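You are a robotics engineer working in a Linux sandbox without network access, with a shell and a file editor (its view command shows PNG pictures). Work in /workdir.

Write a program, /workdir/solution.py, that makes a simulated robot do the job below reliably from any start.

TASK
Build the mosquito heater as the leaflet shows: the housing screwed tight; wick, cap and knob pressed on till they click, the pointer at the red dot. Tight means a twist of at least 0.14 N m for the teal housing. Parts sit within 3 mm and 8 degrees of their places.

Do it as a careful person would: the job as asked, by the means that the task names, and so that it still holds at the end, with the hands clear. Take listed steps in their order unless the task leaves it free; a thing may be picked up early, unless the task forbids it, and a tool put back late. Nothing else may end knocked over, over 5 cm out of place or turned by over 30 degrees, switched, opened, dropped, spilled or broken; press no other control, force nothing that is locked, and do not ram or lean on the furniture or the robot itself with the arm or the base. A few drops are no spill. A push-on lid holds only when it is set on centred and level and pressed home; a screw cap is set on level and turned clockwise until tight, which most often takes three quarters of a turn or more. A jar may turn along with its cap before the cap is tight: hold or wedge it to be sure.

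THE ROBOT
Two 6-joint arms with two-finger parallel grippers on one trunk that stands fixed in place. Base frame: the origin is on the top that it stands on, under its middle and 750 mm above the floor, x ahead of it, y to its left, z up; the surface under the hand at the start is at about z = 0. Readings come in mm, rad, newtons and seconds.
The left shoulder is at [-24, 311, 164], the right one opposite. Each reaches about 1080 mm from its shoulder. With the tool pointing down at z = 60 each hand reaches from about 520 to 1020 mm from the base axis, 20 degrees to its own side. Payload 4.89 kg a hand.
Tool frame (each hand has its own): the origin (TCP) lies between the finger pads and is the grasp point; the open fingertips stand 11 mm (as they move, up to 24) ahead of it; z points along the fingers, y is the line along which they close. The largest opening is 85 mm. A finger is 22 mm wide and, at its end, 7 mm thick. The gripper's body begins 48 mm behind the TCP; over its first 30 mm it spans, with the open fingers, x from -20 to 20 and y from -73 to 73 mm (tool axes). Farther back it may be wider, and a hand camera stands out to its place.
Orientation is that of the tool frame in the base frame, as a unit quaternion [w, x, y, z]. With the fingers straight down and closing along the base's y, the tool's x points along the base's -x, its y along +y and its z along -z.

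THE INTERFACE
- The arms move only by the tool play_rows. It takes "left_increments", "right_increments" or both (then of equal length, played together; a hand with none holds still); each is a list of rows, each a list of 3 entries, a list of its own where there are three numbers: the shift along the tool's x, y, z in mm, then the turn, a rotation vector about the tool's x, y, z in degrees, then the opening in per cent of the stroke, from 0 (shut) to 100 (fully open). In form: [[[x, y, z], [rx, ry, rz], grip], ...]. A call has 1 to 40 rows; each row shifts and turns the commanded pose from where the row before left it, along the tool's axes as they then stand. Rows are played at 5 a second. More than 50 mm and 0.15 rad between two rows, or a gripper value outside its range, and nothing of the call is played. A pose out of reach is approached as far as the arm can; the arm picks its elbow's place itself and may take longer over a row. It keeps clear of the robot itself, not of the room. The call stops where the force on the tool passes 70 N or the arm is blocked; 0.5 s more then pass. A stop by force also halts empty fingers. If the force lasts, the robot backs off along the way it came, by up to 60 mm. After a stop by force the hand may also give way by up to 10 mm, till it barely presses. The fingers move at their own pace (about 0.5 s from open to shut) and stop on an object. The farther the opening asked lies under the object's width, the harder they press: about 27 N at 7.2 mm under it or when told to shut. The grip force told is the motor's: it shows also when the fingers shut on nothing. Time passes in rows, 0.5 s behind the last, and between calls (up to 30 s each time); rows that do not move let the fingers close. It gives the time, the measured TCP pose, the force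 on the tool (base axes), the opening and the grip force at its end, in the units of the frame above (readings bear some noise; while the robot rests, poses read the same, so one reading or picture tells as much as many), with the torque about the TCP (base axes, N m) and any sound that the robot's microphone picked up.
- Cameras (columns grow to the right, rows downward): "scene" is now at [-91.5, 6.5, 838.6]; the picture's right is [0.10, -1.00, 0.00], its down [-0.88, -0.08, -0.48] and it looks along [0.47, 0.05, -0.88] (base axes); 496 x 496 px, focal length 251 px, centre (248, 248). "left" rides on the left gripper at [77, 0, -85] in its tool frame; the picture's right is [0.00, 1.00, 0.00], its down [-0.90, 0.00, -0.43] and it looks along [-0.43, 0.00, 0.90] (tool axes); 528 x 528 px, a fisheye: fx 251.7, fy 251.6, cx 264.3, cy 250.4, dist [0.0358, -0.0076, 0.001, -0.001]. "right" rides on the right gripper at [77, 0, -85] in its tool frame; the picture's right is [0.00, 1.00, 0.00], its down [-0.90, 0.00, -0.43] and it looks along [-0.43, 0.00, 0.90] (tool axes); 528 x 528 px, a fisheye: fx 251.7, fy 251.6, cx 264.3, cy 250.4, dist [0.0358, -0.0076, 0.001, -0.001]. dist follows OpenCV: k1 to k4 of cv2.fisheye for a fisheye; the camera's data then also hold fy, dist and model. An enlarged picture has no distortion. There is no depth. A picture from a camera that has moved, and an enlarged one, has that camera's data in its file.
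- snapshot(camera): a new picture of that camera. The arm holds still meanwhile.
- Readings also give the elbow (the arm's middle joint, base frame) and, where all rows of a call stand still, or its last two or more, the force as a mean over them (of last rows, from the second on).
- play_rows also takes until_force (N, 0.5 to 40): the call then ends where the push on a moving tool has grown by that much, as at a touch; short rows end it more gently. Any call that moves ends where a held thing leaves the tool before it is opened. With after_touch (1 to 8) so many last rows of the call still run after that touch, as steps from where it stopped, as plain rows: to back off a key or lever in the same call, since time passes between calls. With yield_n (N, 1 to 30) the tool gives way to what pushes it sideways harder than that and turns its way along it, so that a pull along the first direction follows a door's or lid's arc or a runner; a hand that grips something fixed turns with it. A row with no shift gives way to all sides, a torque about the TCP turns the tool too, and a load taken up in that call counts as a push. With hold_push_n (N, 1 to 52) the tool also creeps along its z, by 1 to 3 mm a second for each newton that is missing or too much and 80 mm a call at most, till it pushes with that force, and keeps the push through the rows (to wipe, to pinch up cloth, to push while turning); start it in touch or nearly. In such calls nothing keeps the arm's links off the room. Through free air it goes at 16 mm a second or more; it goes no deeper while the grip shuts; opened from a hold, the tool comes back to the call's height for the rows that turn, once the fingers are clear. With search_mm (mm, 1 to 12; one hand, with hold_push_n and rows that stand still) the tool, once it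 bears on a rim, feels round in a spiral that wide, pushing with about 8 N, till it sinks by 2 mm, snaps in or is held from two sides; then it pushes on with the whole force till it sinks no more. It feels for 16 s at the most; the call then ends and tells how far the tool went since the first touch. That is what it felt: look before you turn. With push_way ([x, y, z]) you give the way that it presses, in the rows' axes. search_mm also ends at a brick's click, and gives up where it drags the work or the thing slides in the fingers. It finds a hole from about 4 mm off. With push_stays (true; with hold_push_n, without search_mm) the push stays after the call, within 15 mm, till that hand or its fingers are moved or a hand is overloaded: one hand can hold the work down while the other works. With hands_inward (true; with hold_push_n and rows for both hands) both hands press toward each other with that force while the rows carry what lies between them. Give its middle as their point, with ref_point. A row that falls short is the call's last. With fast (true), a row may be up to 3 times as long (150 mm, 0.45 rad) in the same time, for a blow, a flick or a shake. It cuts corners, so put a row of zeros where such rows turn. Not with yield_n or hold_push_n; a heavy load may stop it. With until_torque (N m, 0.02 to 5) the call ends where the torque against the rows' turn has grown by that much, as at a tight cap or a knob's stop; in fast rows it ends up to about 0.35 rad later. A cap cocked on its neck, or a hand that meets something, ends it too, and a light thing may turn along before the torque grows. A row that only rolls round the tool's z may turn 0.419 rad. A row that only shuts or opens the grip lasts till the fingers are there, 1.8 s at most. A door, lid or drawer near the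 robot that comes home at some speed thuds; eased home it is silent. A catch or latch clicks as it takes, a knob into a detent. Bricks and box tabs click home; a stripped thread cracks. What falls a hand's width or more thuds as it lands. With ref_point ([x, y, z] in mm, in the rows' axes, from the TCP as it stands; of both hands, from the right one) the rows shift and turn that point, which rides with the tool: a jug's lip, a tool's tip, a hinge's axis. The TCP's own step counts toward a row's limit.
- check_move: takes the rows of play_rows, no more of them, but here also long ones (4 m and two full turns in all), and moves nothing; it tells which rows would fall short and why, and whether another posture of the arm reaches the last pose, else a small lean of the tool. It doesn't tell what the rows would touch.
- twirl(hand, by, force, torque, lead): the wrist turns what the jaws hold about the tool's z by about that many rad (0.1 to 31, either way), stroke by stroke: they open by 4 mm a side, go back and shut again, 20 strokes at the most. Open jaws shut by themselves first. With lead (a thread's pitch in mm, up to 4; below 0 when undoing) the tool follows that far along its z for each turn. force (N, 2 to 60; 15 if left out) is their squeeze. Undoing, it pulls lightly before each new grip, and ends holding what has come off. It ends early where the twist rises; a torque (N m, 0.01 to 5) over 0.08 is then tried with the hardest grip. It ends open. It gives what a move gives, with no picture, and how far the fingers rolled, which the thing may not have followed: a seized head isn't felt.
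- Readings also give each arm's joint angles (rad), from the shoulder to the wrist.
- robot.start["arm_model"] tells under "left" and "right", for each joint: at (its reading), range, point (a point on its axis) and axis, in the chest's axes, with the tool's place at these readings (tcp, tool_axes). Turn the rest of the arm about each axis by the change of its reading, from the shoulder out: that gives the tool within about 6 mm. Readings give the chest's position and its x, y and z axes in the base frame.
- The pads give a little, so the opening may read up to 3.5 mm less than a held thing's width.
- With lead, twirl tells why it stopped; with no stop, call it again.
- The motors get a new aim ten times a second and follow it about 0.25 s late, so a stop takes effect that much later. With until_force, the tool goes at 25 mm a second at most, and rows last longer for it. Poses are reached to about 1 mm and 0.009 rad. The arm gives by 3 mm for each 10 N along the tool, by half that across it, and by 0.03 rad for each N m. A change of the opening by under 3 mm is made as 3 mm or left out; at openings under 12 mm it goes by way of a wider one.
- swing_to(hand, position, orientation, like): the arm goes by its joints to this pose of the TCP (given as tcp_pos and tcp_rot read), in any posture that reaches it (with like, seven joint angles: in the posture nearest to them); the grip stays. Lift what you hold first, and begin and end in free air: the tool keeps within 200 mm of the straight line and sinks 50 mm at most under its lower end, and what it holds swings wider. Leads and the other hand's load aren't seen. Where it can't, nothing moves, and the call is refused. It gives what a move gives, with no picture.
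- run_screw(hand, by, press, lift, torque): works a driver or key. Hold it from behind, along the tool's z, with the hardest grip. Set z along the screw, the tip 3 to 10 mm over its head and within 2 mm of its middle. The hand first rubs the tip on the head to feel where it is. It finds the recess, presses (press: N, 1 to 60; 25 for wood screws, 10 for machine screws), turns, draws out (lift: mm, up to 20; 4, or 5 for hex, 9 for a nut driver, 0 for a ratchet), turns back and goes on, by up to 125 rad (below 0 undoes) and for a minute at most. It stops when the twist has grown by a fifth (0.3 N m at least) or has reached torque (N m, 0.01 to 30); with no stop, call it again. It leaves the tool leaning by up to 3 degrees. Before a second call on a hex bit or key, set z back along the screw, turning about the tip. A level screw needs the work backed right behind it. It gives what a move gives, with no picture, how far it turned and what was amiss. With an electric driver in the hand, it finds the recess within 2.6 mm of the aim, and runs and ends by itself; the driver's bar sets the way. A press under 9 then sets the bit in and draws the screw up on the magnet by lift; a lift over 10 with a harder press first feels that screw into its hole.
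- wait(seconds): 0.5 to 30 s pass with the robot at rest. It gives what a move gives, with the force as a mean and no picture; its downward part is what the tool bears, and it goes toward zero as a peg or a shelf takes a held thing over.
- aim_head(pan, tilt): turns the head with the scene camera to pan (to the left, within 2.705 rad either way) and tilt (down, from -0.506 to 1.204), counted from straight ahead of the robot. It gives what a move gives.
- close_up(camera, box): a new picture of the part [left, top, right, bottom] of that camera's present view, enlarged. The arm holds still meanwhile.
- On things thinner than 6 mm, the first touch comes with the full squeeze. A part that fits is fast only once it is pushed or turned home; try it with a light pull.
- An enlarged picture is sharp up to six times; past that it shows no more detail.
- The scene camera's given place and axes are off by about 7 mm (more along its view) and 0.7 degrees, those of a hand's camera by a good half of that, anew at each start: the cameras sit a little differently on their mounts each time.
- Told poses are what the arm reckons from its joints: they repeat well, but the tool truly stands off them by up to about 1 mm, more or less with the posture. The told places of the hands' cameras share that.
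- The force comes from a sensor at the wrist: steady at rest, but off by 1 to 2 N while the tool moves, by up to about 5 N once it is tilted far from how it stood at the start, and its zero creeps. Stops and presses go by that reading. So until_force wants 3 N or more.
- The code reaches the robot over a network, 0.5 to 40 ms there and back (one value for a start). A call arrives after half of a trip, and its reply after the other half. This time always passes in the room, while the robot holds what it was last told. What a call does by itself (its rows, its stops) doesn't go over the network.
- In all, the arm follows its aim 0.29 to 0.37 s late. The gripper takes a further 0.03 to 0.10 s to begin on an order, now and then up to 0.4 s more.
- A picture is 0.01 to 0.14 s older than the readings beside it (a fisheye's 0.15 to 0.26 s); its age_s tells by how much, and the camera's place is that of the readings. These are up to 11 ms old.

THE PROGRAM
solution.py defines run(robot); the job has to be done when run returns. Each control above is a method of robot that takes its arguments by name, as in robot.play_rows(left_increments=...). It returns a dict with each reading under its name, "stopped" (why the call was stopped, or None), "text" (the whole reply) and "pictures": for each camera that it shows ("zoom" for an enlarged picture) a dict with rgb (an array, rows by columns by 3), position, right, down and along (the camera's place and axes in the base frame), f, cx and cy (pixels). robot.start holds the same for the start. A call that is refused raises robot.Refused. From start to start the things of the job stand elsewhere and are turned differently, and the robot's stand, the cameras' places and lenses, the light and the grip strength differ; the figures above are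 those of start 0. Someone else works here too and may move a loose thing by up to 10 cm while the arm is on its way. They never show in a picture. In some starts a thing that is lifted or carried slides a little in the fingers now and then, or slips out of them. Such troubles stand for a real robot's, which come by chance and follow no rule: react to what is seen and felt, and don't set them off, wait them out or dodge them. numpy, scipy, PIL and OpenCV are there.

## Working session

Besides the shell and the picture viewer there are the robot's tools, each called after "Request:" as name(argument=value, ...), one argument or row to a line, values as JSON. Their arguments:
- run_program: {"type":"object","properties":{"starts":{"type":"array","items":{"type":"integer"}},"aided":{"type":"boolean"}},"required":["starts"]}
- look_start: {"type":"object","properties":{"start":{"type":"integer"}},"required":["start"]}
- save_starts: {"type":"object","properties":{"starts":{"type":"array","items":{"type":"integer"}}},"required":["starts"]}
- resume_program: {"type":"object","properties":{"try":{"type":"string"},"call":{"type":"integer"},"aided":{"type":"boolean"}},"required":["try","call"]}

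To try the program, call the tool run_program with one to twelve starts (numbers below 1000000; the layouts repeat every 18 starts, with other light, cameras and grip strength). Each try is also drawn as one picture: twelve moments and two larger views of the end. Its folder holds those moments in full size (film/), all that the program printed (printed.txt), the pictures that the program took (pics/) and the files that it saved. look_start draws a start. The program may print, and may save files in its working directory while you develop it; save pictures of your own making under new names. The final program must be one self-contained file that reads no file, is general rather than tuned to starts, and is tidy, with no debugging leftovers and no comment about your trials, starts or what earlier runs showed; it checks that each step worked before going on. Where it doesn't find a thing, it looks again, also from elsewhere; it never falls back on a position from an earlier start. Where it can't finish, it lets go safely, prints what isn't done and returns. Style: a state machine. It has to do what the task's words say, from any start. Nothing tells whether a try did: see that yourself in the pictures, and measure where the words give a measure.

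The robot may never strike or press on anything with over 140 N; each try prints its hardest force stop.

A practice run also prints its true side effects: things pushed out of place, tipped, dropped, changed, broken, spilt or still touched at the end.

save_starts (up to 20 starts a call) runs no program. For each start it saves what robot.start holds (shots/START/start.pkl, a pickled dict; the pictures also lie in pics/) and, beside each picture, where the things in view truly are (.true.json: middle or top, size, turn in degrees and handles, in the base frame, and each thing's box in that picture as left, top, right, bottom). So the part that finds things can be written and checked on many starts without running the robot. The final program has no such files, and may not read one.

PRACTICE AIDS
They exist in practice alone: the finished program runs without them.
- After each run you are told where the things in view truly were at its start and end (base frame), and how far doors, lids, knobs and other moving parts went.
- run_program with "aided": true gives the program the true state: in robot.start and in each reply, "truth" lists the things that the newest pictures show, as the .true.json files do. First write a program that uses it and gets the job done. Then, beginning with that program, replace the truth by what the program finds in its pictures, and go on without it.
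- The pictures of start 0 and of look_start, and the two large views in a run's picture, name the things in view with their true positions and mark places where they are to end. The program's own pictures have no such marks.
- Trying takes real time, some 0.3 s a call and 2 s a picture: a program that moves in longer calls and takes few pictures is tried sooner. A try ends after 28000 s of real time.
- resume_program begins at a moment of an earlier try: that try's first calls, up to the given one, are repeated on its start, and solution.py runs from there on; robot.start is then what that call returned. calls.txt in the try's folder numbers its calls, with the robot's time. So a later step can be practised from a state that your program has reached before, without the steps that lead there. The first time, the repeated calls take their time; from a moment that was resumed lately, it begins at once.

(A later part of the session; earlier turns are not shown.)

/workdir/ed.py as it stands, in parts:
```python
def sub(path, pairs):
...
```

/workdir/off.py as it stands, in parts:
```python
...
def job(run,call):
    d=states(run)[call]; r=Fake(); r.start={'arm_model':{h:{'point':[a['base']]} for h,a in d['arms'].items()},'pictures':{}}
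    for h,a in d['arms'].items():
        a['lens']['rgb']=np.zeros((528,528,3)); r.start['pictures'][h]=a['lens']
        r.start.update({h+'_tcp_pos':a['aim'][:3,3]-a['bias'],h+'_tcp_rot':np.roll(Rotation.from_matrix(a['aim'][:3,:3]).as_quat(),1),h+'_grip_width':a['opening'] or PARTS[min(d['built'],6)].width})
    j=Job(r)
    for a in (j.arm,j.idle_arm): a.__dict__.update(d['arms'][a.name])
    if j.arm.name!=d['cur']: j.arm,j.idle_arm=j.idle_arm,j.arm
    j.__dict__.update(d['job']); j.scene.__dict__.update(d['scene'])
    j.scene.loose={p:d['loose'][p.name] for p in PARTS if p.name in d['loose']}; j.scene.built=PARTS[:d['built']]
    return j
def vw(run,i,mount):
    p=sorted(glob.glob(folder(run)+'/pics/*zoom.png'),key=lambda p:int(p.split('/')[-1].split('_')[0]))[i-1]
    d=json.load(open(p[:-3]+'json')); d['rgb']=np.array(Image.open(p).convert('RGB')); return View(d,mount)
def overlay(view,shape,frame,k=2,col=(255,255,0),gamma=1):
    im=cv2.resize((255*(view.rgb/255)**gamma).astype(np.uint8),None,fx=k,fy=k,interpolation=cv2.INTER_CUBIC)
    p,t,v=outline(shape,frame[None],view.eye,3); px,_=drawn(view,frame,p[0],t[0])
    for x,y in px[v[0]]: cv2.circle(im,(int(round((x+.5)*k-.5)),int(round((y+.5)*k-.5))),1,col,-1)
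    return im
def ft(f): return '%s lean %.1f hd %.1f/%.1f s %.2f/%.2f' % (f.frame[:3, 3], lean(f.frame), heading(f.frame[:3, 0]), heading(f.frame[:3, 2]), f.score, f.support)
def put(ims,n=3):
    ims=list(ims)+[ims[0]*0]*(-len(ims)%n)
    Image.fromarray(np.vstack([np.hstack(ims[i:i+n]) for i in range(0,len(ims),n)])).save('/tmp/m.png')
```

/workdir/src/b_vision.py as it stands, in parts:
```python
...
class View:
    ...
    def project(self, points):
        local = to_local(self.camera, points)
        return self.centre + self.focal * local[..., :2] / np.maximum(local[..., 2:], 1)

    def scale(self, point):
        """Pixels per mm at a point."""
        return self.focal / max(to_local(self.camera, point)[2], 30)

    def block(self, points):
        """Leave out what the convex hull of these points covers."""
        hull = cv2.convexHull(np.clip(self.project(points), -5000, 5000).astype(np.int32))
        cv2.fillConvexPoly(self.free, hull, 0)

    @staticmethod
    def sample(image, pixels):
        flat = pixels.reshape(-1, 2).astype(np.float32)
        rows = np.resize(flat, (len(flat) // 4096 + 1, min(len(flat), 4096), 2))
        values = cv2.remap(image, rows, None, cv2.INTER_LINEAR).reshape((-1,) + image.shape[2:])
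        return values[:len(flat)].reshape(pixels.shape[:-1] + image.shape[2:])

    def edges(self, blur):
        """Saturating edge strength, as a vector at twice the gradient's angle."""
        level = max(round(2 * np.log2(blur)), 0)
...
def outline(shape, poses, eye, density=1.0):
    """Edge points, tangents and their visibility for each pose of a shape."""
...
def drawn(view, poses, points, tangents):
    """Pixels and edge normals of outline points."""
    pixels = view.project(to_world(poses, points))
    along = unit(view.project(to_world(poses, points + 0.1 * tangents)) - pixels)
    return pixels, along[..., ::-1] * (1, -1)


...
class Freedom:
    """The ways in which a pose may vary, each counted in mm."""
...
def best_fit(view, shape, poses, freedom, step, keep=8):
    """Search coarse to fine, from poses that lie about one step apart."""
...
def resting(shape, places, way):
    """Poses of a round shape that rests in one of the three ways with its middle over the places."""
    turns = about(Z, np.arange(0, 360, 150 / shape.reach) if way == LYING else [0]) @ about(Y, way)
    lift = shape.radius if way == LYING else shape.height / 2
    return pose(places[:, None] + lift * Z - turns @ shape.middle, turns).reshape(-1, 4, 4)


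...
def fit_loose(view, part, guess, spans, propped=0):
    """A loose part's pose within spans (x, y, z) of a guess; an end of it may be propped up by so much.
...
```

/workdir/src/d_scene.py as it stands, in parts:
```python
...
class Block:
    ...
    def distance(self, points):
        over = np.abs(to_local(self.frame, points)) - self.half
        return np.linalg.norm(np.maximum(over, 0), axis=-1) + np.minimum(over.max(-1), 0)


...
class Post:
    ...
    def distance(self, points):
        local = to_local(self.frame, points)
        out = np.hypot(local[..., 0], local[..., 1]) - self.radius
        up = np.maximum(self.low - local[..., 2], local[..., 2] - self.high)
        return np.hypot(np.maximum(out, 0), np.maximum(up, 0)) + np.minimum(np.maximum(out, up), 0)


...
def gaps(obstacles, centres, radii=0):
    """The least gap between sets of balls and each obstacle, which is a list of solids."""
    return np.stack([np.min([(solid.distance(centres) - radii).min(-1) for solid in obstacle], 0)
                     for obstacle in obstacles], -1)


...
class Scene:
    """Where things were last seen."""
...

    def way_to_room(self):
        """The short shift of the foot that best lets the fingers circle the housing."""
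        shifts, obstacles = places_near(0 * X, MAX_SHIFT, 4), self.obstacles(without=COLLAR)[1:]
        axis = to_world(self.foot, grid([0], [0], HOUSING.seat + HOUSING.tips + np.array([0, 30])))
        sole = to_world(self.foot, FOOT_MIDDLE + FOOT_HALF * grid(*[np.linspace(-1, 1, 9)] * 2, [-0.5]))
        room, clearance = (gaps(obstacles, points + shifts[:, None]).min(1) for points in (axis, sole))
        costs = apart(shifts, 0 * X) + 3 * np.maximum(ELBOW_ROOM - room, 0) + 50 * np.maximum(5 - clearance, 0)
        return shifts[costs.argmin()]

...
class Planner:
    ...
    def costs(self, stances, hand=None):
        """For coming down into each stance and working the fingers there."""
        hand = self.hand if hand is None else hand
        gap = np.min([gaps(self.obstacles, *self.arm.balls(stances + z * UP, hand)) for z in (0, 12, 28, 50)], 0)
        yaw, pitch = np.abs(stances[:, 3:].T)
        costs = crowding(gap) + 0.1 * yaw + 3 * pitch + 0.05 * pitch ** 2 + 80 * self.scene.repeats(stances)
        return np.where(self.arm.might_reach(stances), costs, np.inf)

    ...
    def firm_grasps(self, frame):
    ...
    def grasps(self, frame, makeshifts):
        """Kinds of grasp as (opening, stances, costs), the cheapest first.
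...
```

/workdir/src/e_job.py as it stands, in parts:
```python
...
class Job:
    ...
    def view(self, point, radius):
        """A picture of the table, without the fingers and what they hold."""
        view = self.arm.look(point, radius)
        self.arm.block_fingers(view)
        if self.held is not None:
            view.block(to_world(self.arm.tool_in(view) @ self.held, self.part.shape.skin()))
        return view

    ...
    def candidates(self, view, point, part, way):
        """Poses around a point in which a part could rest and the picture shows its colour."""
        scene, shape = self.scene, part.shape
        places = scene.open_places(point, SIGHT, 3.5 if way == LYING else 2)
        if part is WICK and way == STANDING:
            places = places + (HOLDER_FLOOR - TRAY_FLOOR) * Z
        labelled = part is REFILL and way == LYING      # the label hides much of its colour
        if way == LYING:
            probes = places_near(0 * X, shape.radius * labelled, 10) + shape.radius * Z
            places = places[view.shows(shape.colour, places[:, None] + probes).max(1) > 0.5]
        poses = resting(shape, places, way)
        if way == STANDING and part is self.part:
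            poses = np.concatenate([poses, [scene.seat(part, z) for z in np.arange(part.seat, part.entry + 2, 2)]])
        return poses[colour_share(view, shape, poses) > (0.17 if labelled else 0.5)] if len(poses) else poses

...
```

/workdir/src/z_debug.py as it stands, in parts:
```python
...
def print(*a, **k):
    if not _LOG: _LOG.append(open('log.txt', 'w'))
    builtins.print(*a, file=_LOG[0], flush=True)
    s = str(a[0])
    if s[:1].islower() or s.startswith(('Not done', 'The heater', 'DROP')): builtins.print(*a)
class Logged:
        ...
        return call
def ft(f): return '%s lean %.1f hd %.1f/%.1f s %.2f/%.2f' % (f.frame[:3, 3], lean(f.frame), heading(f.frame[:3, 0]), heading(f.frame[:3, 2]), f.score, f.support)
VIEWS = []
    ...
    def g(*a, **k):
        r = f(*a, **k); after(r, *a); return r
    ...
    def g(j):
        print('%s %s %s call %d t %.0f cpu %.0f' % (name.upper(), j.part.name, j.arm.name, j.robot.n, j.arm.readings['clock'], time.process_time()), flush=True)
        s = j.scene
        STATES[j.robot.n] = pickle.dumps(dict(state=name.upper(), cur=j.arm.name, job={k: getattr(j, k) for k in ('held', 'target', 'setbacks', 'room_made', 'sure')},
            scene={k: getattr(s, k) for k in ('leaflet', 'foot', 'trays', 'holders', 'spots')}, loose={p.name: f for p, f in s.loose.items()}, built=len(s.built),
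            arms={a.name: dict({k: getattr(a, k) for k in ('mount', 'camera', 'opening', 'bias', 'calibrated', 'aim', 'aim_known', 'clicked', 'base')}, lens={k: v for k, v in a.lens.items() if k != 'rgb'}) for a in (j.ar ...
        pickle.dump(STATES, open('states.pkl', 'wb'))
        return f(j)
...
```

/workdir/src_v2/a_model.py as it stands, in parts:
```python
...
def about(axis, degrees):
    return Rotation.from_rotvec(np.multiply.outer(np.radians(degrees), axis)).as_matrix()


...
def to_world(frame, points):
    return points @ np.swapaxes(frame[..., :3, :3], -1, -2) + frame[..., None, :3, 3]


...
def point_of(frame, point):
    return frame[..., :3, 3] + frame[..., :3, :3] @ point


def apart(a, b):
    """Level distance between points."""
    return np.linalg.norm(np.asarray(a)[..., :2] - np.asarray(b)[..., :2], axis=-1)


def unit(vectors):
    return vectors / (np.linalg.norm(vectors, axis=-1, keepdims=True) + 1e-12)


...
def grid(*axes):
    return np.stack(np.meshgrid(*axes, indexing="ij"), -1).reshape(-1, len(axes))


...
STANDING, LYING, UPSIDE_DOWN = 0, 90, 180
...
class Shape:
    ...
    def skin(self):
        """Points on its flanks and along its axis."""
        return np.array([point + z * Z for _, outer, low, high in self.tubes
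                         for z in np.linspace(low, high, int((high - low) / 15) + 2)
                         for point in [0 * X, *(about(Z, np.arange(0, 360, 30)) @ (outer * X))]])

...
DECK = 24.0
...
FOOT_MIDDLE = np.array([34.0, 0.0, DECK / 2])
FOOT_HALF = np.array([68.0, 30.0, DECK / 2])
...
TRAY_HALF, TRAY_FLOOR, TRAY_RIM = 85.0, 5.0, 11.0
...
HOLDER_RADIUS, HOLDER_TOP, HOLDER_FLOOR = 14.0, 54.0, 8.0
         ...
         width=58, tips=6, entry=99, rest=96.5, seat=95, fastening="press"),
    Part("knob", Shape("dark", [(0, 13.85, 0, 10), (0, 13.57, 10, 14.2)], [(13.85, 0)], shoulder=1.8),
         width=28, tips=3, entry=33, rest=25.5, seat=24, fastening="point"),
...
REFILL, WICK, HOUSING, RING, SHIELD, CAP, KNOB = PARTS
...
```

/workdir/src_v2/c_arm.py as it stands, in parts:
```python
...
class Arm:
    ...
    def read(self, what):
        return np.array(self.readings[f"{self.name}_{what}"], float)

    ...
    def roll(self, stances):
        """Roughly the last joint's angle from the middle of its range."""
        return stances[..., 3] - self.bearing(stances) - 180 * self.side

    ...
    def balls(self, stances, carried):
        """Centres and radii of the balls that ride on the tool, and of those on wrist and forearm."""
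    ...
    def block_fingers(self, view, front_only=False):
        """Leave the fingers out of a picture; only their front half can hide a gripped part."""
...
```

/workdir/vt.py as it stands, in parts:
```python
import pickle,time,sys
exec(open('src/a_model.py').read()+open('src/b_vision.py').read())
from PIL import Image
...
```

View /tmp/m.png

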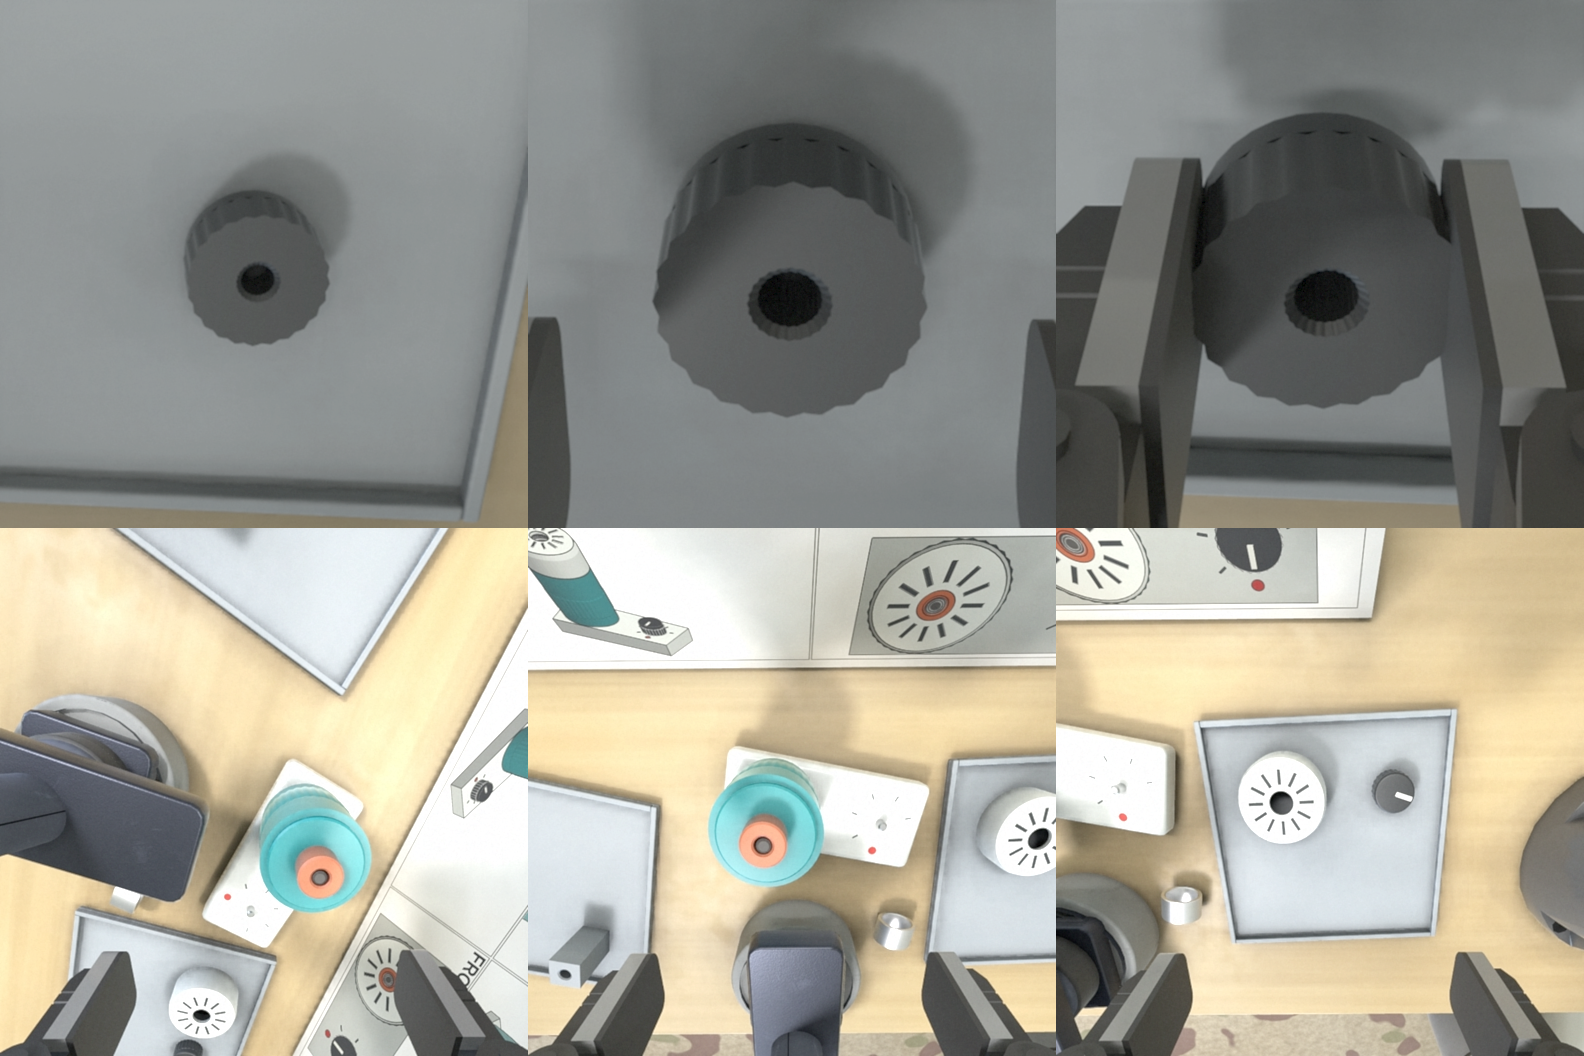

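```bash
cd /workdir && cat > /tmp/e3.py <<'E'
from ed import sub
sub('src/a_model.py',[('''[(0, 13.85, 0, 10), (0, 13.57, 10, 14.2)], [(13.85, 0)], shoulder=1.8),''',
'''[(3.3, 13.85, 0, 10), (0, 13.57, 10, 14.2)],
                       [(13.85, 0), (4.2, 0), (3.3, 0.9)], shoulder=1.8),''')])
sub('src/b_vision.py',[(('''    def block(self, points):''','''    @staticmethod
    def sample'''),'''    def block(self, points, border=None):
        """Leave out what the convex hull of these points covers, or only its border, so many mm wide."""
        hull = cv2.convexHull(np.clip(self.project(points), -5000, 5000).astype(np.int32))
        cv2.drawContours(self.free, [hull], 0, 0, round(border * self.scale(points.mean(0))) if border else -1)

''')])
sub('src/d_scene.py',[
('''    def way_to_room(self):''','''    def block_known(self, view, without):
        """Leave the known things' edges out of a picture; straight ones could pass for a lying part's."""
        square, circle = grid([-1, 1], [-1, 1], [1]), about(Z, np.arange(0, 360, 30)) @ (X + Z)
        for side, tray in self.trays.items():
            for half, z in itertools.product((TRAY_HALF, TRAY_HALF - 4), (0, TRAY_FLOOR, TRAY_RIM)):
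                view.block(to_world(tray, square * (half, half, z)), border=3)
            if side in self.holders:
                view.block(to_world(tray @ self.holders[side], np.vstack(
                    [circle * (HOLDER_RADIUS, HOLDER_RADIUS, z) for z in (TRAY_FLOOR, HOLDER_TOP)])))
        for z in (0, DECK - 1):
            view.block(to_world(self.foot, square * (*FOOT_HALF[:2], z) + FOOT_MIDDLE[0] * X), border=5)
        for part, frame in self.loose.items():
            if part is not without:
                view.block(to_world(frame, part.shape.skin()))

    def way_to_room(self):''')])
E
PYTHONPATH=. python3 /tmp/e3.py; cat > /tmp/t4.py <<'E'
exec(open('off.py').read())
ims=[]
def test(R,call,views,part,way=LYING):
    j=job(R,call)
    for w in views:
      for m in (0,1):
        wide=vw(R,w,j.arm.mount); t=time.time()
        c=wide.camera; p=c[:3,3]-c[:3,2]*c[2,3]/c[2,2]
        j.arm.readings[j.arm.name+'_grip_width']=85; j.arm.block_fingers(wide)
        if m: j.scene.block_known(wide,part)
        poses=j.candidates(wide,p,part,way)
        fr=Freedom((X,Y),(Z,) if way==LYING else (),part.shape.middle,part.shape.reach)
        r=best_fit(wide,part.shape,poses,fr,3.5 if way==LYING else 2); print(R,w,m,len(poses),point_of(r.frame,part.shape.middle),ft(r)[-30:],'%.1f'%(time.time()-t))
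      im=overlay(wide,part.shape,r.frame,1,col=(255,0,255)); im[wide.free<.5]//=2
      ims.append(cv2.resize(im,(396,396),interpolation=cv2.INTER_AREA))
test('029_start9',272,(84,88,92,96),SHIELD)
test('029_start4',418,(109,113,117,121),CAP)
test('029_start0',465,(138,142),SHIELD)
test('028_start1',98,(26,32),WICK)
put(ims,4)
j=job('029_start1',783)
v=vw('029_start1',219,j.arm.mount); print(ft(fit_loose(v,KNOB,j.scene.loose[KNOB],(6,6,0))))
E
python3 /tmp/t4.py
```

```text
029_start9 84 0 117326 [101.83 -21.91  38.85] 0.0 hd 172.9/172.9 s 0.57/0.82 4.0
029_start9 84 1 117326 [ 58.48 -49.13  14.85]  90.0 hd -0.9/-0.9 s 0.57/0.80 3.9
029_start9 88 0 165664 [ 21.14 171.16  19.85]  90.0 hd 41.9/41.9 s 0.69/0.89 5.4
029_start9 88 1 165664 [ 20.65 171.68  19.85]  90.0 hd 41.7/41.7 s 0.72/0.90 5.4
029_start9 92 0 188061 [ 153.46 -245.06   19.85] an 90.0 hd 2.0/2.0 s 0.66/0.83 6.1
029_start9 92 1 188061 [ 153.34 -136.31   19.85]  90.0 hd -0.6/-0.6 s 0.52/0.86 6.1
029_start9 96 0 103415 [ 20.89 171.67  19.85]  90.0 hd 47.9/47.9 s 0.63/0.84 3.3
029_start9 96 1 103415 [ 19.55 172.9   19.85]  90.0 hd 48.0/48.0 s 0.71/0.98 3.3
029_start4 109 0 118079 [135.   -45.48  53.1 ] 0.0 hd 159.6/159.6 s 0.44/0.60 3.6
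029_start4 109 1 118079 [ 62.6  -18.57  29.1 ] 0.0 hd 158.9/158.9 s 0.45/0.87 3.6
029_start4 113 0 237245 [ 63.33 -19.23  29.1 ] 0.0 hd 159.1/159.1 s 0.55/0.85 7.1
029_start4 113 1 237245 [ 63.4  -19.24  29.1 ] 0.0 hd 158.9/158.9 s 0.54/0.87 7.3
029_start4 117 0 111940 [  4.12 140.47  34.1 ]  90.0 hd 82.8/82.8 s 0.29/0.63 3.6
029_start4 117 1 111940 [21.08 63.5  29.1 ]  90.0 hd 77.4/77.4 s 0.28/0.61 3.6
029_start4 121 0 81780 [ 99.48 -19.91  53.1 ] 0.0 hd -22.7/-22.7 s 0.47/0.60 2.8
029_start4 121 1 81780 [ 98.35 -26.01  53.1 ] 0.0 hd -28.2/-28.2 s 0.41/0.68 2.8
029_start0 138 0 126121 [ 12.03 161.3   19.85]  90.0 hd 45.1/45.1 s 0.70/0.97 4.5
029_start0 138 1 126121 [-97.36 -46.68  14.85]  90.0 hd 92.2/92.2 s 0.60/0.71 4.6
029_start0 142 0 87217 [ 15.68 157.52  19.85]  90.0 hd 51.3/51.3 s 0.62/0.94 3.2
029_start0 142 1 87217 [  9.51 146.91  19.85] 0 hd -121.2/-121.2 s 0.64/0.98 3.2
028_start1 26 0 208173 [ 36.3  228.43  12.5 ] 0.0 hd 120.7/120.7 s 0.36/0.89 6.8
028_start1 26 1 208173 [ -6.   203.03  12.5 ] 0.0 hd -77.6/-77.6 s 0.13/0.22 6.7
028_start1 32 0 53672 [  62.95 -152.3    12.5 ] 0.0 hd -32.6/-32.6 s 0.26/0.52 1.8
028_start1 32 1 53672 [  72.24 -144.32   12.5 ] 0.0 hd -40.2/-40.2 s 0.27/0.47 1.7
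[  47.09 -227.03   21.  ] lean 180.0 hd 180.0/0.0 s 0.67/0.97
```

View /tmp/m.png

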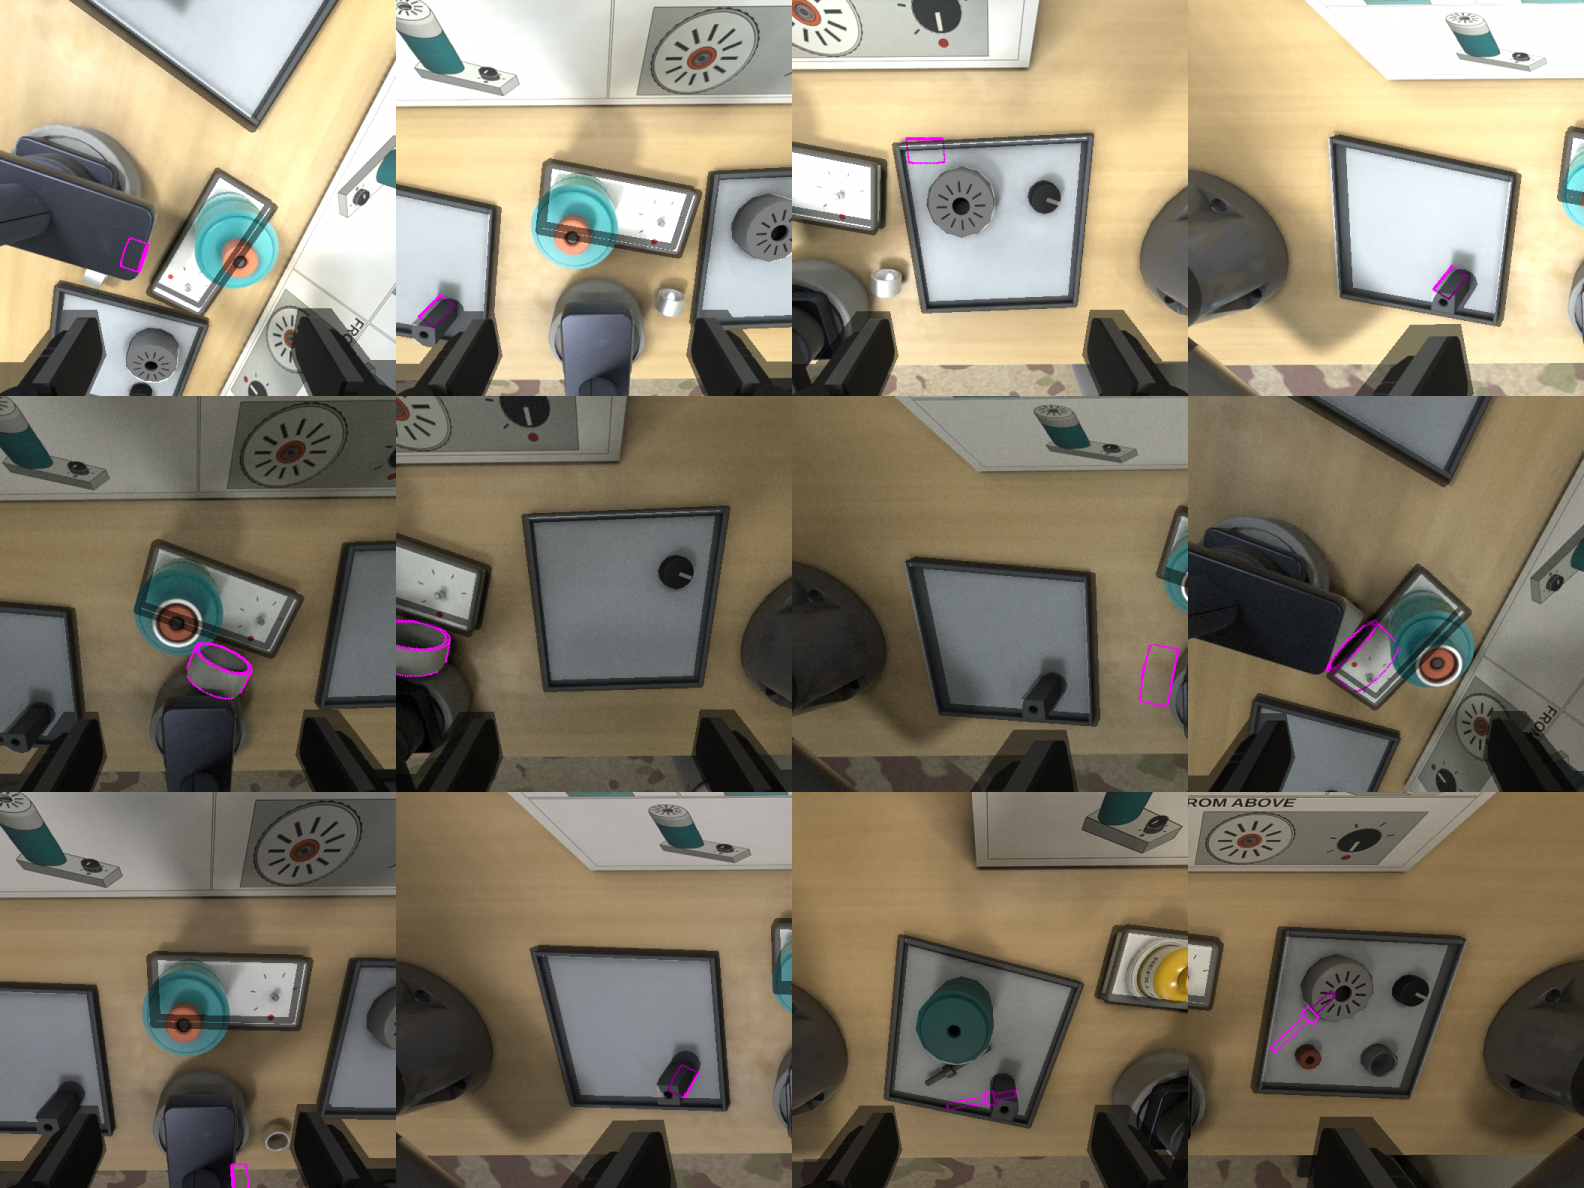

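```bash
cd /workdir && cat > /tmp/e4.py <<'E'
from ed import sub
sub('src/b_vision.py',[(('''    def block(self, points, border=None):''','''    @staticmethod
    def sample'''),'''    def block(self, points):
        """Leave out what the convex hull of these points covers."""
        hull = cv2.convexHull(np.clip(self.project(points), -5000, 5000).astype(np.int32))
        cv2.fillConvexPoly(self.free, hull, 0)

''')])
sub('src/d_scene.py',[
(('''    def block_known(''','''    def way_to_room(self):'''),'''    def in_plain_sight(self, part, middles, eye):
        """Which of these middles of a part lie neither in a known thing nor behind one."""
        obstacles, shape = self.obstacles(without=part)[1:], part.shape
        rays = middles[:, None] + np.linspace(0, 0.5, 20)[:, None] * (eye - middles)[:, None]
        room = gaps(obstacles, middles[:, None]).min(1) - min(shape.radius, shape.height / 2)
        return (room > -5) & (gaps(obstacles, rays).min(1) > -2)

''')])
sub('src/e_job.py',[('''        poses = resting(shape, places, way)
''','''            places = places[scene.in_plain_sight(part, places + shape.radius * Z, view.eye)]
        poses = resting(shape, places, way)
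''')])
E
PYTHONPATH=. python3 /tmp/e4.py; cat > /tmp/t4.py <<'E'
exec(open('off.py').read())
old=likeness
def bal(view, shape, poses, blur):
    scores = []
    for batch in np.array_split(poses, len(poses) // 1500 + 1):
        points, tangents, visible = outline(shape, batch, view.eye)
        pixels, normals = drawn(view, batch, points, tangents)
        nx, ny = normals[..., 0], normals[..., 1]
        d=np.stack([nx*nx-ny*ny,2*nx*ny],-1)
        mean=(d*visible[...,None]).sum(1)/(visible.sum(1)+1)[:,None]
        w=visible*(1-(d*mean[:,None]).sum(-1)); w*=(visible.sum(1)/w.sum(1))[:,None]
        seen = w * view.sample(view.free, pixels)
        match = (view.sample(view.edges(blur), pixels)*d).sum(-1)
        scores.append((match * seen).sum(1) / (0.7 * seen.sum(1) + 0.3 * w.sum(1) + 1))
    return np.concatenate(scores)
def test(R,call,views,part,way=LYING):
    global likeness
    j=job(R,call)
    for w in views:
      for m in (0,1):
        likeness=bal if m else old
        wide=vw(R,w,j.arm.mount); t=time.time()
        c=wide.camera; p=c[:3,3]-c[:3,2]*c[2,3]/c[2,2]
        j.arm.readings[j.arm.name+'_grip_width']=85; j.arm.block_fingers(wide)
        poses=j.candidates(wide,p,part,way)
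        fr=Freedom((X,Y),(Z,) if way==LYING else (),part.shape.middle,part.shape.reach)
        r=best_fit(wide,part.shape,poses,fr,3.5 if way==LYING else 2); print(R,w,m,len(poses),point_of(r.frame,part.shape.middle),ft(r)[-26:],'%.1f'%(time.time()-t))
test('029_start9',272,(84,88,92,96),SHIELD)
test('029_start4',418,(109,113,117,121),CAP)
test('029_start0',465,(138,142),SHIELD)
test('028_start1',98,(26,32),WICK)
test('029_start6',157,(44,),WICK)
test('029_start11',85,(28,),WICK)
E
python3 /tmp/t4.py
```

```text
029_start9 84 0 89312 [101.83 -21.91  38.85] hd 172.9/172.9 s 0.57/0.82 4.5
029_start9 84 1 89312 [ 95.44 -55.08  38.85] hd 173.2/173.2 s 0.45/0.74 4.3
029_start9 88 0 128459 [147.98  51.29  14.85]  -133.2/-133.2 s 0.59/0.83 4.9
029_start9 88 1 128459 [-106.55  -51.19   14.85] 0 hd 92.9/92.9 s 0.48/0.79 5.8
029_start9 92 0 168463 [ 153.46 -245.06   19.85] 0.0 hd 2.0/2.0 s 0.66/0.83 6.1
029_start9 92 1 168463 [ 145.82 -130.37   19.85] 0.0 hd 2.2/2.2 s 0.53/0.89 7.6
029_start9 96 0 95264 [ -1.02 152.33  19.85] 0 hd 54.5/54.5 s 0.56/0.64 3.6
029_start9 96 1 95264 [ -3.64 154.3   19.85] 0 hd 55.1/55.1 s 0.32/0.78 4.4
029_start4 109 0 110499 [135.   -45.48  53.1 ] hd 159.6/159.6 s 0.44/0.60 4.0
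029_start4 109 1 110499 [136.64 -46.1   53.1 ] hd -21.4/-21.4 s 0.43/0.64 5.2
029_start4 113 0 236055 [ 158.85 -257.93   34.1 ]  -173.2/-173.2 s 0.43/0.70 8.5
029_start4 113 1 236055 [ 156.32 -258.04   34.1 ]  -174.6/-174.6 s 0.38/0.65 9.9
029_start4 117 0 106700 [  4.12 140.47  34.1 ] 0 hd 82.8/82.8 s 0.29/0.63 3.7
029_start4 117 1 106700 [  4.17 140.64  34.1 ] 0 hd 82.6/82.6 s 0.26/0.63 4.5
029_start4 121 0 77932 [ 99.48 -19.91  53.1 ] hd -22.7/-22.7 s 0.47/0.60 2.9
029_start4 121 1 77932 [ 97.98 -26.82  53.1 ] hd -22.7/-22.7 s 0.38/0.72 3.4
029_start0 138 0 95157 [ 30.94 167.3   19.85]  -134.8/-134.8 s 0.59/0.74 3.8
029_start0 138 1 95157 [-47.57 -92.08  14.85] 0 hd 24.1/24.1 s 0.58/0.86 5.0
029_start0 142 0 78523 [  0.01 132.17  19.85] 0 hd 59.5/59.5 s 0.53/0.80 3.1
029_start0 142 1 78523 [ -1.49 133.    19.85] 0 hd 59.3/59.3 s 0.38/0.79 3.9
028_start1 26 0 171681 [ 36.3  228.43  12.5 ] hd 120.7/120.7 s 0.36/0.89 6.2
028_start1 26 1 171681 [ 36.34 228.4   12.5 ] hd 120.8/120.8 s 0.33/0.89 7.1
028_start1 32 0 44480 [  62.95 -152.3    12.5 ] hd -32.6/-32.6 s 0.26/0.52 1.7
028_start1 32 1 44480 [  63.  -152.3   12.5] hd -32.6/-32.6 s 0.24/0.54 1.9
029_start6 44 0 33402 [ 219.24 -325.77    7.5 ] hd 151.0/151.0 s 0.47/0.95 1.3
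029_start6 44 1 33402 [ 219.53 -325.93    7.5 ] hd 150.9/150.9 s 0.44/0.98 1.4
029_start11 28 0 278383 [ 39.66 194.23  12.5 ] hd -83.8/-83.8 s 0.26/0.55 9.4
029_start11 28 1 278383 [110.7   87.58   7.5 ] hd 147.4/147.4 s 0.36/0.96 11.5
```

```bash
cd /workdir && cat > /tmp/t5.py <<'E'
exec(open('/tmp/t4.py').read().split('def test')[0])
Scene.in_plain_sight=lambda s,p,m,e: np.ones(len(m),bool)
def sides(view,shape,frame,blur):
    points, tangents, visible = (v[0] for v in outline(shape, frame[None], view.eye,3))
    px,n=drawn(view,frame,points,tangents); ok=visible&(view.sample(view.free,px)>.9)
    nx,ny=n.T; m=(view.sample(view.edges(blur),px)*np.stack([nx*nx-ny*ny,2*nx*ny],-1)).sum(-1)
    c=view.project(point_of(frame,shape.middle)); u=unit(view.project(point_of(frame,2*shape.middle))-c); w=u[::-1]*(1,-1)
    end=np.abs(n@u)>.7; k=np.where(end,(px-c)@u>0,2+((px-c)@w>0))
    return np.array([m[ok&(k==i)].mean() if (ok&(k==i)).any() else 0 for i in range(4)])
def test(R,call,views,part,true,way=LYING):
    global likeness
    likeness=bal
    j=job(R,call)
    for w in views:
        wide=vw(R,w,j.arm.mount); t=time.time(); sh=part.shape
        c=wide.camera; p=c[:3,3]-c[:3,2]*c[2,3]/c[2,2]
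        j.arm.readings[j.arm.name+'_grip_width']=85; j.arm.block_fingers(wide)
        poses=j.candidates(wide,p,part,way); sc=wide.scale(p)
        fr=Freedom((X,Y),(Z,),sh.middle,sh.reach)
        s=likeness(wide,sh,poses,1.75*sc); mid=point_of(poses,sh.middle); out=[]
        for k in range(16):
            near=np.flatnonzero(apart(mid,mid[s.argmax()])<15); top=near[np.argsort(-s[near])[:100]]; cs=s.max(); s[near]=-1
            r=best_fit(wide,sh,poses[top],fr,3.5,keep=3); m=point_of(r.frame,sh.middle)
            out.append((r.score,k,cs,m,r.support,sides(wide,sh,r.frame,.5*sc),apart(m,true)<6))
        print(R,w,part.name,'%.0f s'%(time.time()-t))
        for i,o in enumerate(sorted(out,key=lambda o:-(o[5].mean()+o[5].min()))):
            if i<2 or o[6]: print('   ',i,'T' if o[6] else ' ','coarse rank %d %.2f'%o[1:3],o[3].round(),'%.2f/%.2f'%(o[0],o[4]),o[5])
test('029_start9',272,(88,92),SHIELD,(28,-80))
test('029_start4',418,(109,113),CAP,(64,-20))
test('029_start0',465,(138,142),SHIELD,(-38,-88))
test('028_start1',98,(26,32),WICK,(36,228))
test('029_start6',157,(44,),WICK,(219,-326))
test('029_start11',85,(28,),WICK,(111,87))
E
python3 /tmp/t5.py
```

```text
029_start9 88 shield 9 s
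    0 T coarse rank 13 0.33 [ 26. -79.  15.] 0.39/0.75 [0.35 0.34 0.46 0.46]
    1   coarse rank 9 0.35 [110. -63.  39.] 0.33/0.48 [0.37 0.26 0.25 0.51]
029_start9 92 shield 9 s
    0 T coarse rank 2 0.42 [ 27. -80.  15.] 0.47/0.96 [0.4  0.49 0.52 0.55]
    1   coarse rank 5 0.39 [ 112. -237.   20.] 0.37/0.59 [0.   0.2  0.48 0.44]
029_start4 109 cap 5 s
    0 T coarse rank 1 0.38 [ 63. -19.  29.] 0.43/0.87 [0.51 0.52 0.12 0.52]
    1   coarse rank 0 0.47 [135. -46.  53.] 0.43/0.60 [0.53 0.12 0.12 0.57]
029_start4 113 cap 10 s
    0 T coarse rank 0 0.43 [ 63. -19.  29.] 0.54/0.84 [0.61 0.75 0.   0.69]
    1   coarse rank 10 0.23 [ 147. -264.   34.] 0.24/0.61 [0.04 0.4  0.23 0.54]
029_start0 138 shield 6 s
    0   coarse rank 1 0.49 [-48. -92.  15.] 0.58/0.87 [0.5  0.64 0.69 0.56]
    1   coarse rank 9 0.36 [127. -70.  39.] 0.34/0.56 [0.41 0.27 0.26 0.5 ]
029_start0 142 shield 5 s
    0   coarse rank 0 0.47 [ 16. 157.  20.] 0.44/0.93 [0.17 0.75 0.15 0.27]
    1   coarse rank 10 0.27 [  2. 160.  20.] 0.29/0.64 [0.1  0.34 0.15 0.3 ]
028_start1 26 wick 9 s
    0   coarse rank 11 0.24 [ 16. 268.  12.] 0.25/0.50 [0.28 0.32 0.11 0.29]
    1   coarse rank 4 0.26 [-23. 232.  12.] 0.21/0.66 [-0.09  0.08  0.29  0.52]
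    4 T coarse rank 1 0.28 [ 36. 228.  12.] 0.33/0.89 [-0.21  0.29  0.35  0.6 ]
028_start1 32 wick 3 s
    0   coarse rank 7 0.20 [  17. -133.   12.] 0.16/0.57 [0.16 0.35 0.   0.05]
    1   coarse rank 13 0.16 [  58. -166.   12.] 0.18/0.55 [ 0.76  0.28 -0.09 -0.01]
029_start6 44 wick 3 s
    0   coarse rank 2 0.36 [ 130. -201.   12.] 0.39/0.80 [0.35 0.79 0.16 0.07]
    1   coarse rank 9 0.22 [ 155. -198.   12.] 0.22/0.75 [0.   0.17 0.34 0.41]
    10 T coarse rank 0 0.38 [ 220. -326.    8.] 0.45/0.98 [-0.37  0.44  0.65  0.64]
029_start11 28 wick 13 s
    0 T coarse rank 0 0.29 [111.  88.   8.] 0.36/0.96 [0.54 0.11 0.52 0.62]
    1   coarse rank 3 0.25 [-122.  254.    8.] 0.21/0.62 [0.02 0.29 0.08 0.23]
```

```bash
cd /workdir && cat > /tmp/t6.py <<'E'
exec(open('off.py').read())
j=job('029_start6',131); pl=j.planner; f=j.scene.loose[WICK]; arm=j.arm
names=['ground','mast','baseL','baseR','leaf']+['o%d'%i for i in range(20)]
for op,S,c in pl.grasps(f,True):
    print(op,np.isfinite(c).sum(),np.sort(c)[:5])
S=pl.firm_grasps(f); c=pl.costs(S)
for s,x in zip(S,c):
    C,r=arm.balls(s,pl.hand); g=gaps(pl.obstacles,C,r); k=g[1:].argmin()+1
    d=np.min([o.distance(C)-r for o in pl.obstacles[k]],0)
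    print(s,'%.0f'%x,'roll %.0f'%arm.roll(s),names[k],'%.0f'%g[k],'ball',d.argmin()-len(d),'ground %.1f'%g[0])
print(arm.stance)
E
python3 /tmp/t6.py
```

```text
[ 255.62 -349.39   19.95  153.43  -60.  ] inf roll 31 leaf -74 ball -1 ground -0.5
[ 254.87 -349.01   21.66  153.43  -52.5 ] inf roll 32 leaf -70 ball -1 ground -0.5
[ 253.8  -348.48   23.07  153.43  -45.  ] inf roll 33 leaf -69 ball -1 ground -0.5
[ 252.45 -347.8    24.14  153.43  -37.5 ] inf roll 34 leaf -41 ball -1 ground -0.5
[ 250.81 -346.99   24.86  153.43  -30.  ] inf roll 35 leaf -13 ball -2 ground -0.5
[ 195.9  -319.53   25.22  153.43  -22.5 ] inf roll 38 leaf -34 ball -5 ground -0.5
[ 195.01 -319.09   25.22  153.43  -15.  ] inf roll 40 leaf -35 ball -5 ground -0.4
[ 194.2  -318.68   24.84  153.43   -7.5 ] inf roll 41 leaf -15 ball -5 ground -0.4
[ 192.35 -317.75   24.1   153.43    0.  ] inf roll 43 leaf 5 ball -5 ground -0.3
[ 190.1  -316.63   24.84  153.43    7.5 ] inf roll 45 baseR 19 ball -38 ground -0.4
[ 188.01 -315.59   25.22  153.43   15.  ] inf roll 47 baseR 14 ball -38 ground -0.4
[ 186.11 -314.63   25.22  153.43   22.5 ] inf roll 49 baseR 10 ball -38 ground -0.5
[ 184.43 -313.79   24.86  153.43   30.  ] inf roll 51 baseR 7 ball -38 ground -0.5
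[ 183.   -313.08   24.14  153.43   37.5 ] inf roll 53 baseR 6 ball -38 ground -0.5
[ 181.85 -312.5    23.07  153.43   45.  ] inf roll 54 baseR 5 ball -38 ground -0.5
[ 180.99 -312.08   21.66  153.43   52.5 ] inf roll 56 o8 1 ball -9 ground -8.8
[ 180.44 -311.8    19.95  153.43   60.  ] inf roll 57 o7 -6 ball -5 ground -25.2
[ 180.44 -311.8    19.95  -26.57  -60.  ] inf roll -123 o8 -7 ball -195 ground -0.5
[ 180.99 -312.08   21.66  -26.57  -52.5 ] inf roll -124 baseR 5 ball -166 ground -0.5
[ 181.85 -312.5    23.07  -26.57  -45.  ] inf roll -126 baseR 5 ball -166 ground -0.5
[ 183.   -313.08   24.14  -26.57  -37.5 ] inf roll -127 baseR 6 ball -166 ground -0.5
[ 184.43 -313.79   24.86  -26.57  -30.  ] inf roll -129 baseR 7 ball -166 ground -0.5
[ 186.11 -314.63   25.22  -26.57  -22.5 ] inf roll -131 baseR 10 ball -166 ground -0.5
[ 188.01 -315.59   25.22  -26.57  -15.  ] inf roll -133 baseR 14 ball -166 ground -0.4
[ 190.1  -316.63   24.84  -26.57   -7.5 ] inf roll -135 baseR 19 ball -166 ground -0.4
[ 192.35 -317.75   24.1   -26.57    0.  ] inf roll -137 leaf 5 ball -5 ground -0.3
[ 194.2  -318.68   24.84  -26.57    7.5 ] inf roll -139 leaf -15 ball -5 ground -0.4
[ 195.01 -319.09   25.22  -26.57   15.  ] inf roll -140 leaf -35 ball -5 ground -0.4
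[ 195.9  -319.53   25.22  -26.57   22.5 ] inf roll -142 leaf -34 ball -5 ground -0.5
[ 250.81 -346.99   24.86  -26.57   30.  ] inf roll -145 leaf -13 ball -2 ground -0.5
[ 252.45 -347.8    24.14  -26.57   37.5 ] inf roll -146 leaf -41 ball -1 ground -0.5
[ 253.8  -348.48   23.07  -26.57   45.  ] inf roll -147 leaf -69 ball -1 ground -0.5
[ 254.87 -349.01   21.66  -26.57   52.5 ] inf roll -148 leaf -70 ball -1 ground -3.8
[ 255.62 -349.39   19.95  -26.57   60.  ] inf roll -149 leaf -74 ball -1 ground -21.8
[ 254.16 -345.74  189.84   -0.03   -0.03]
```

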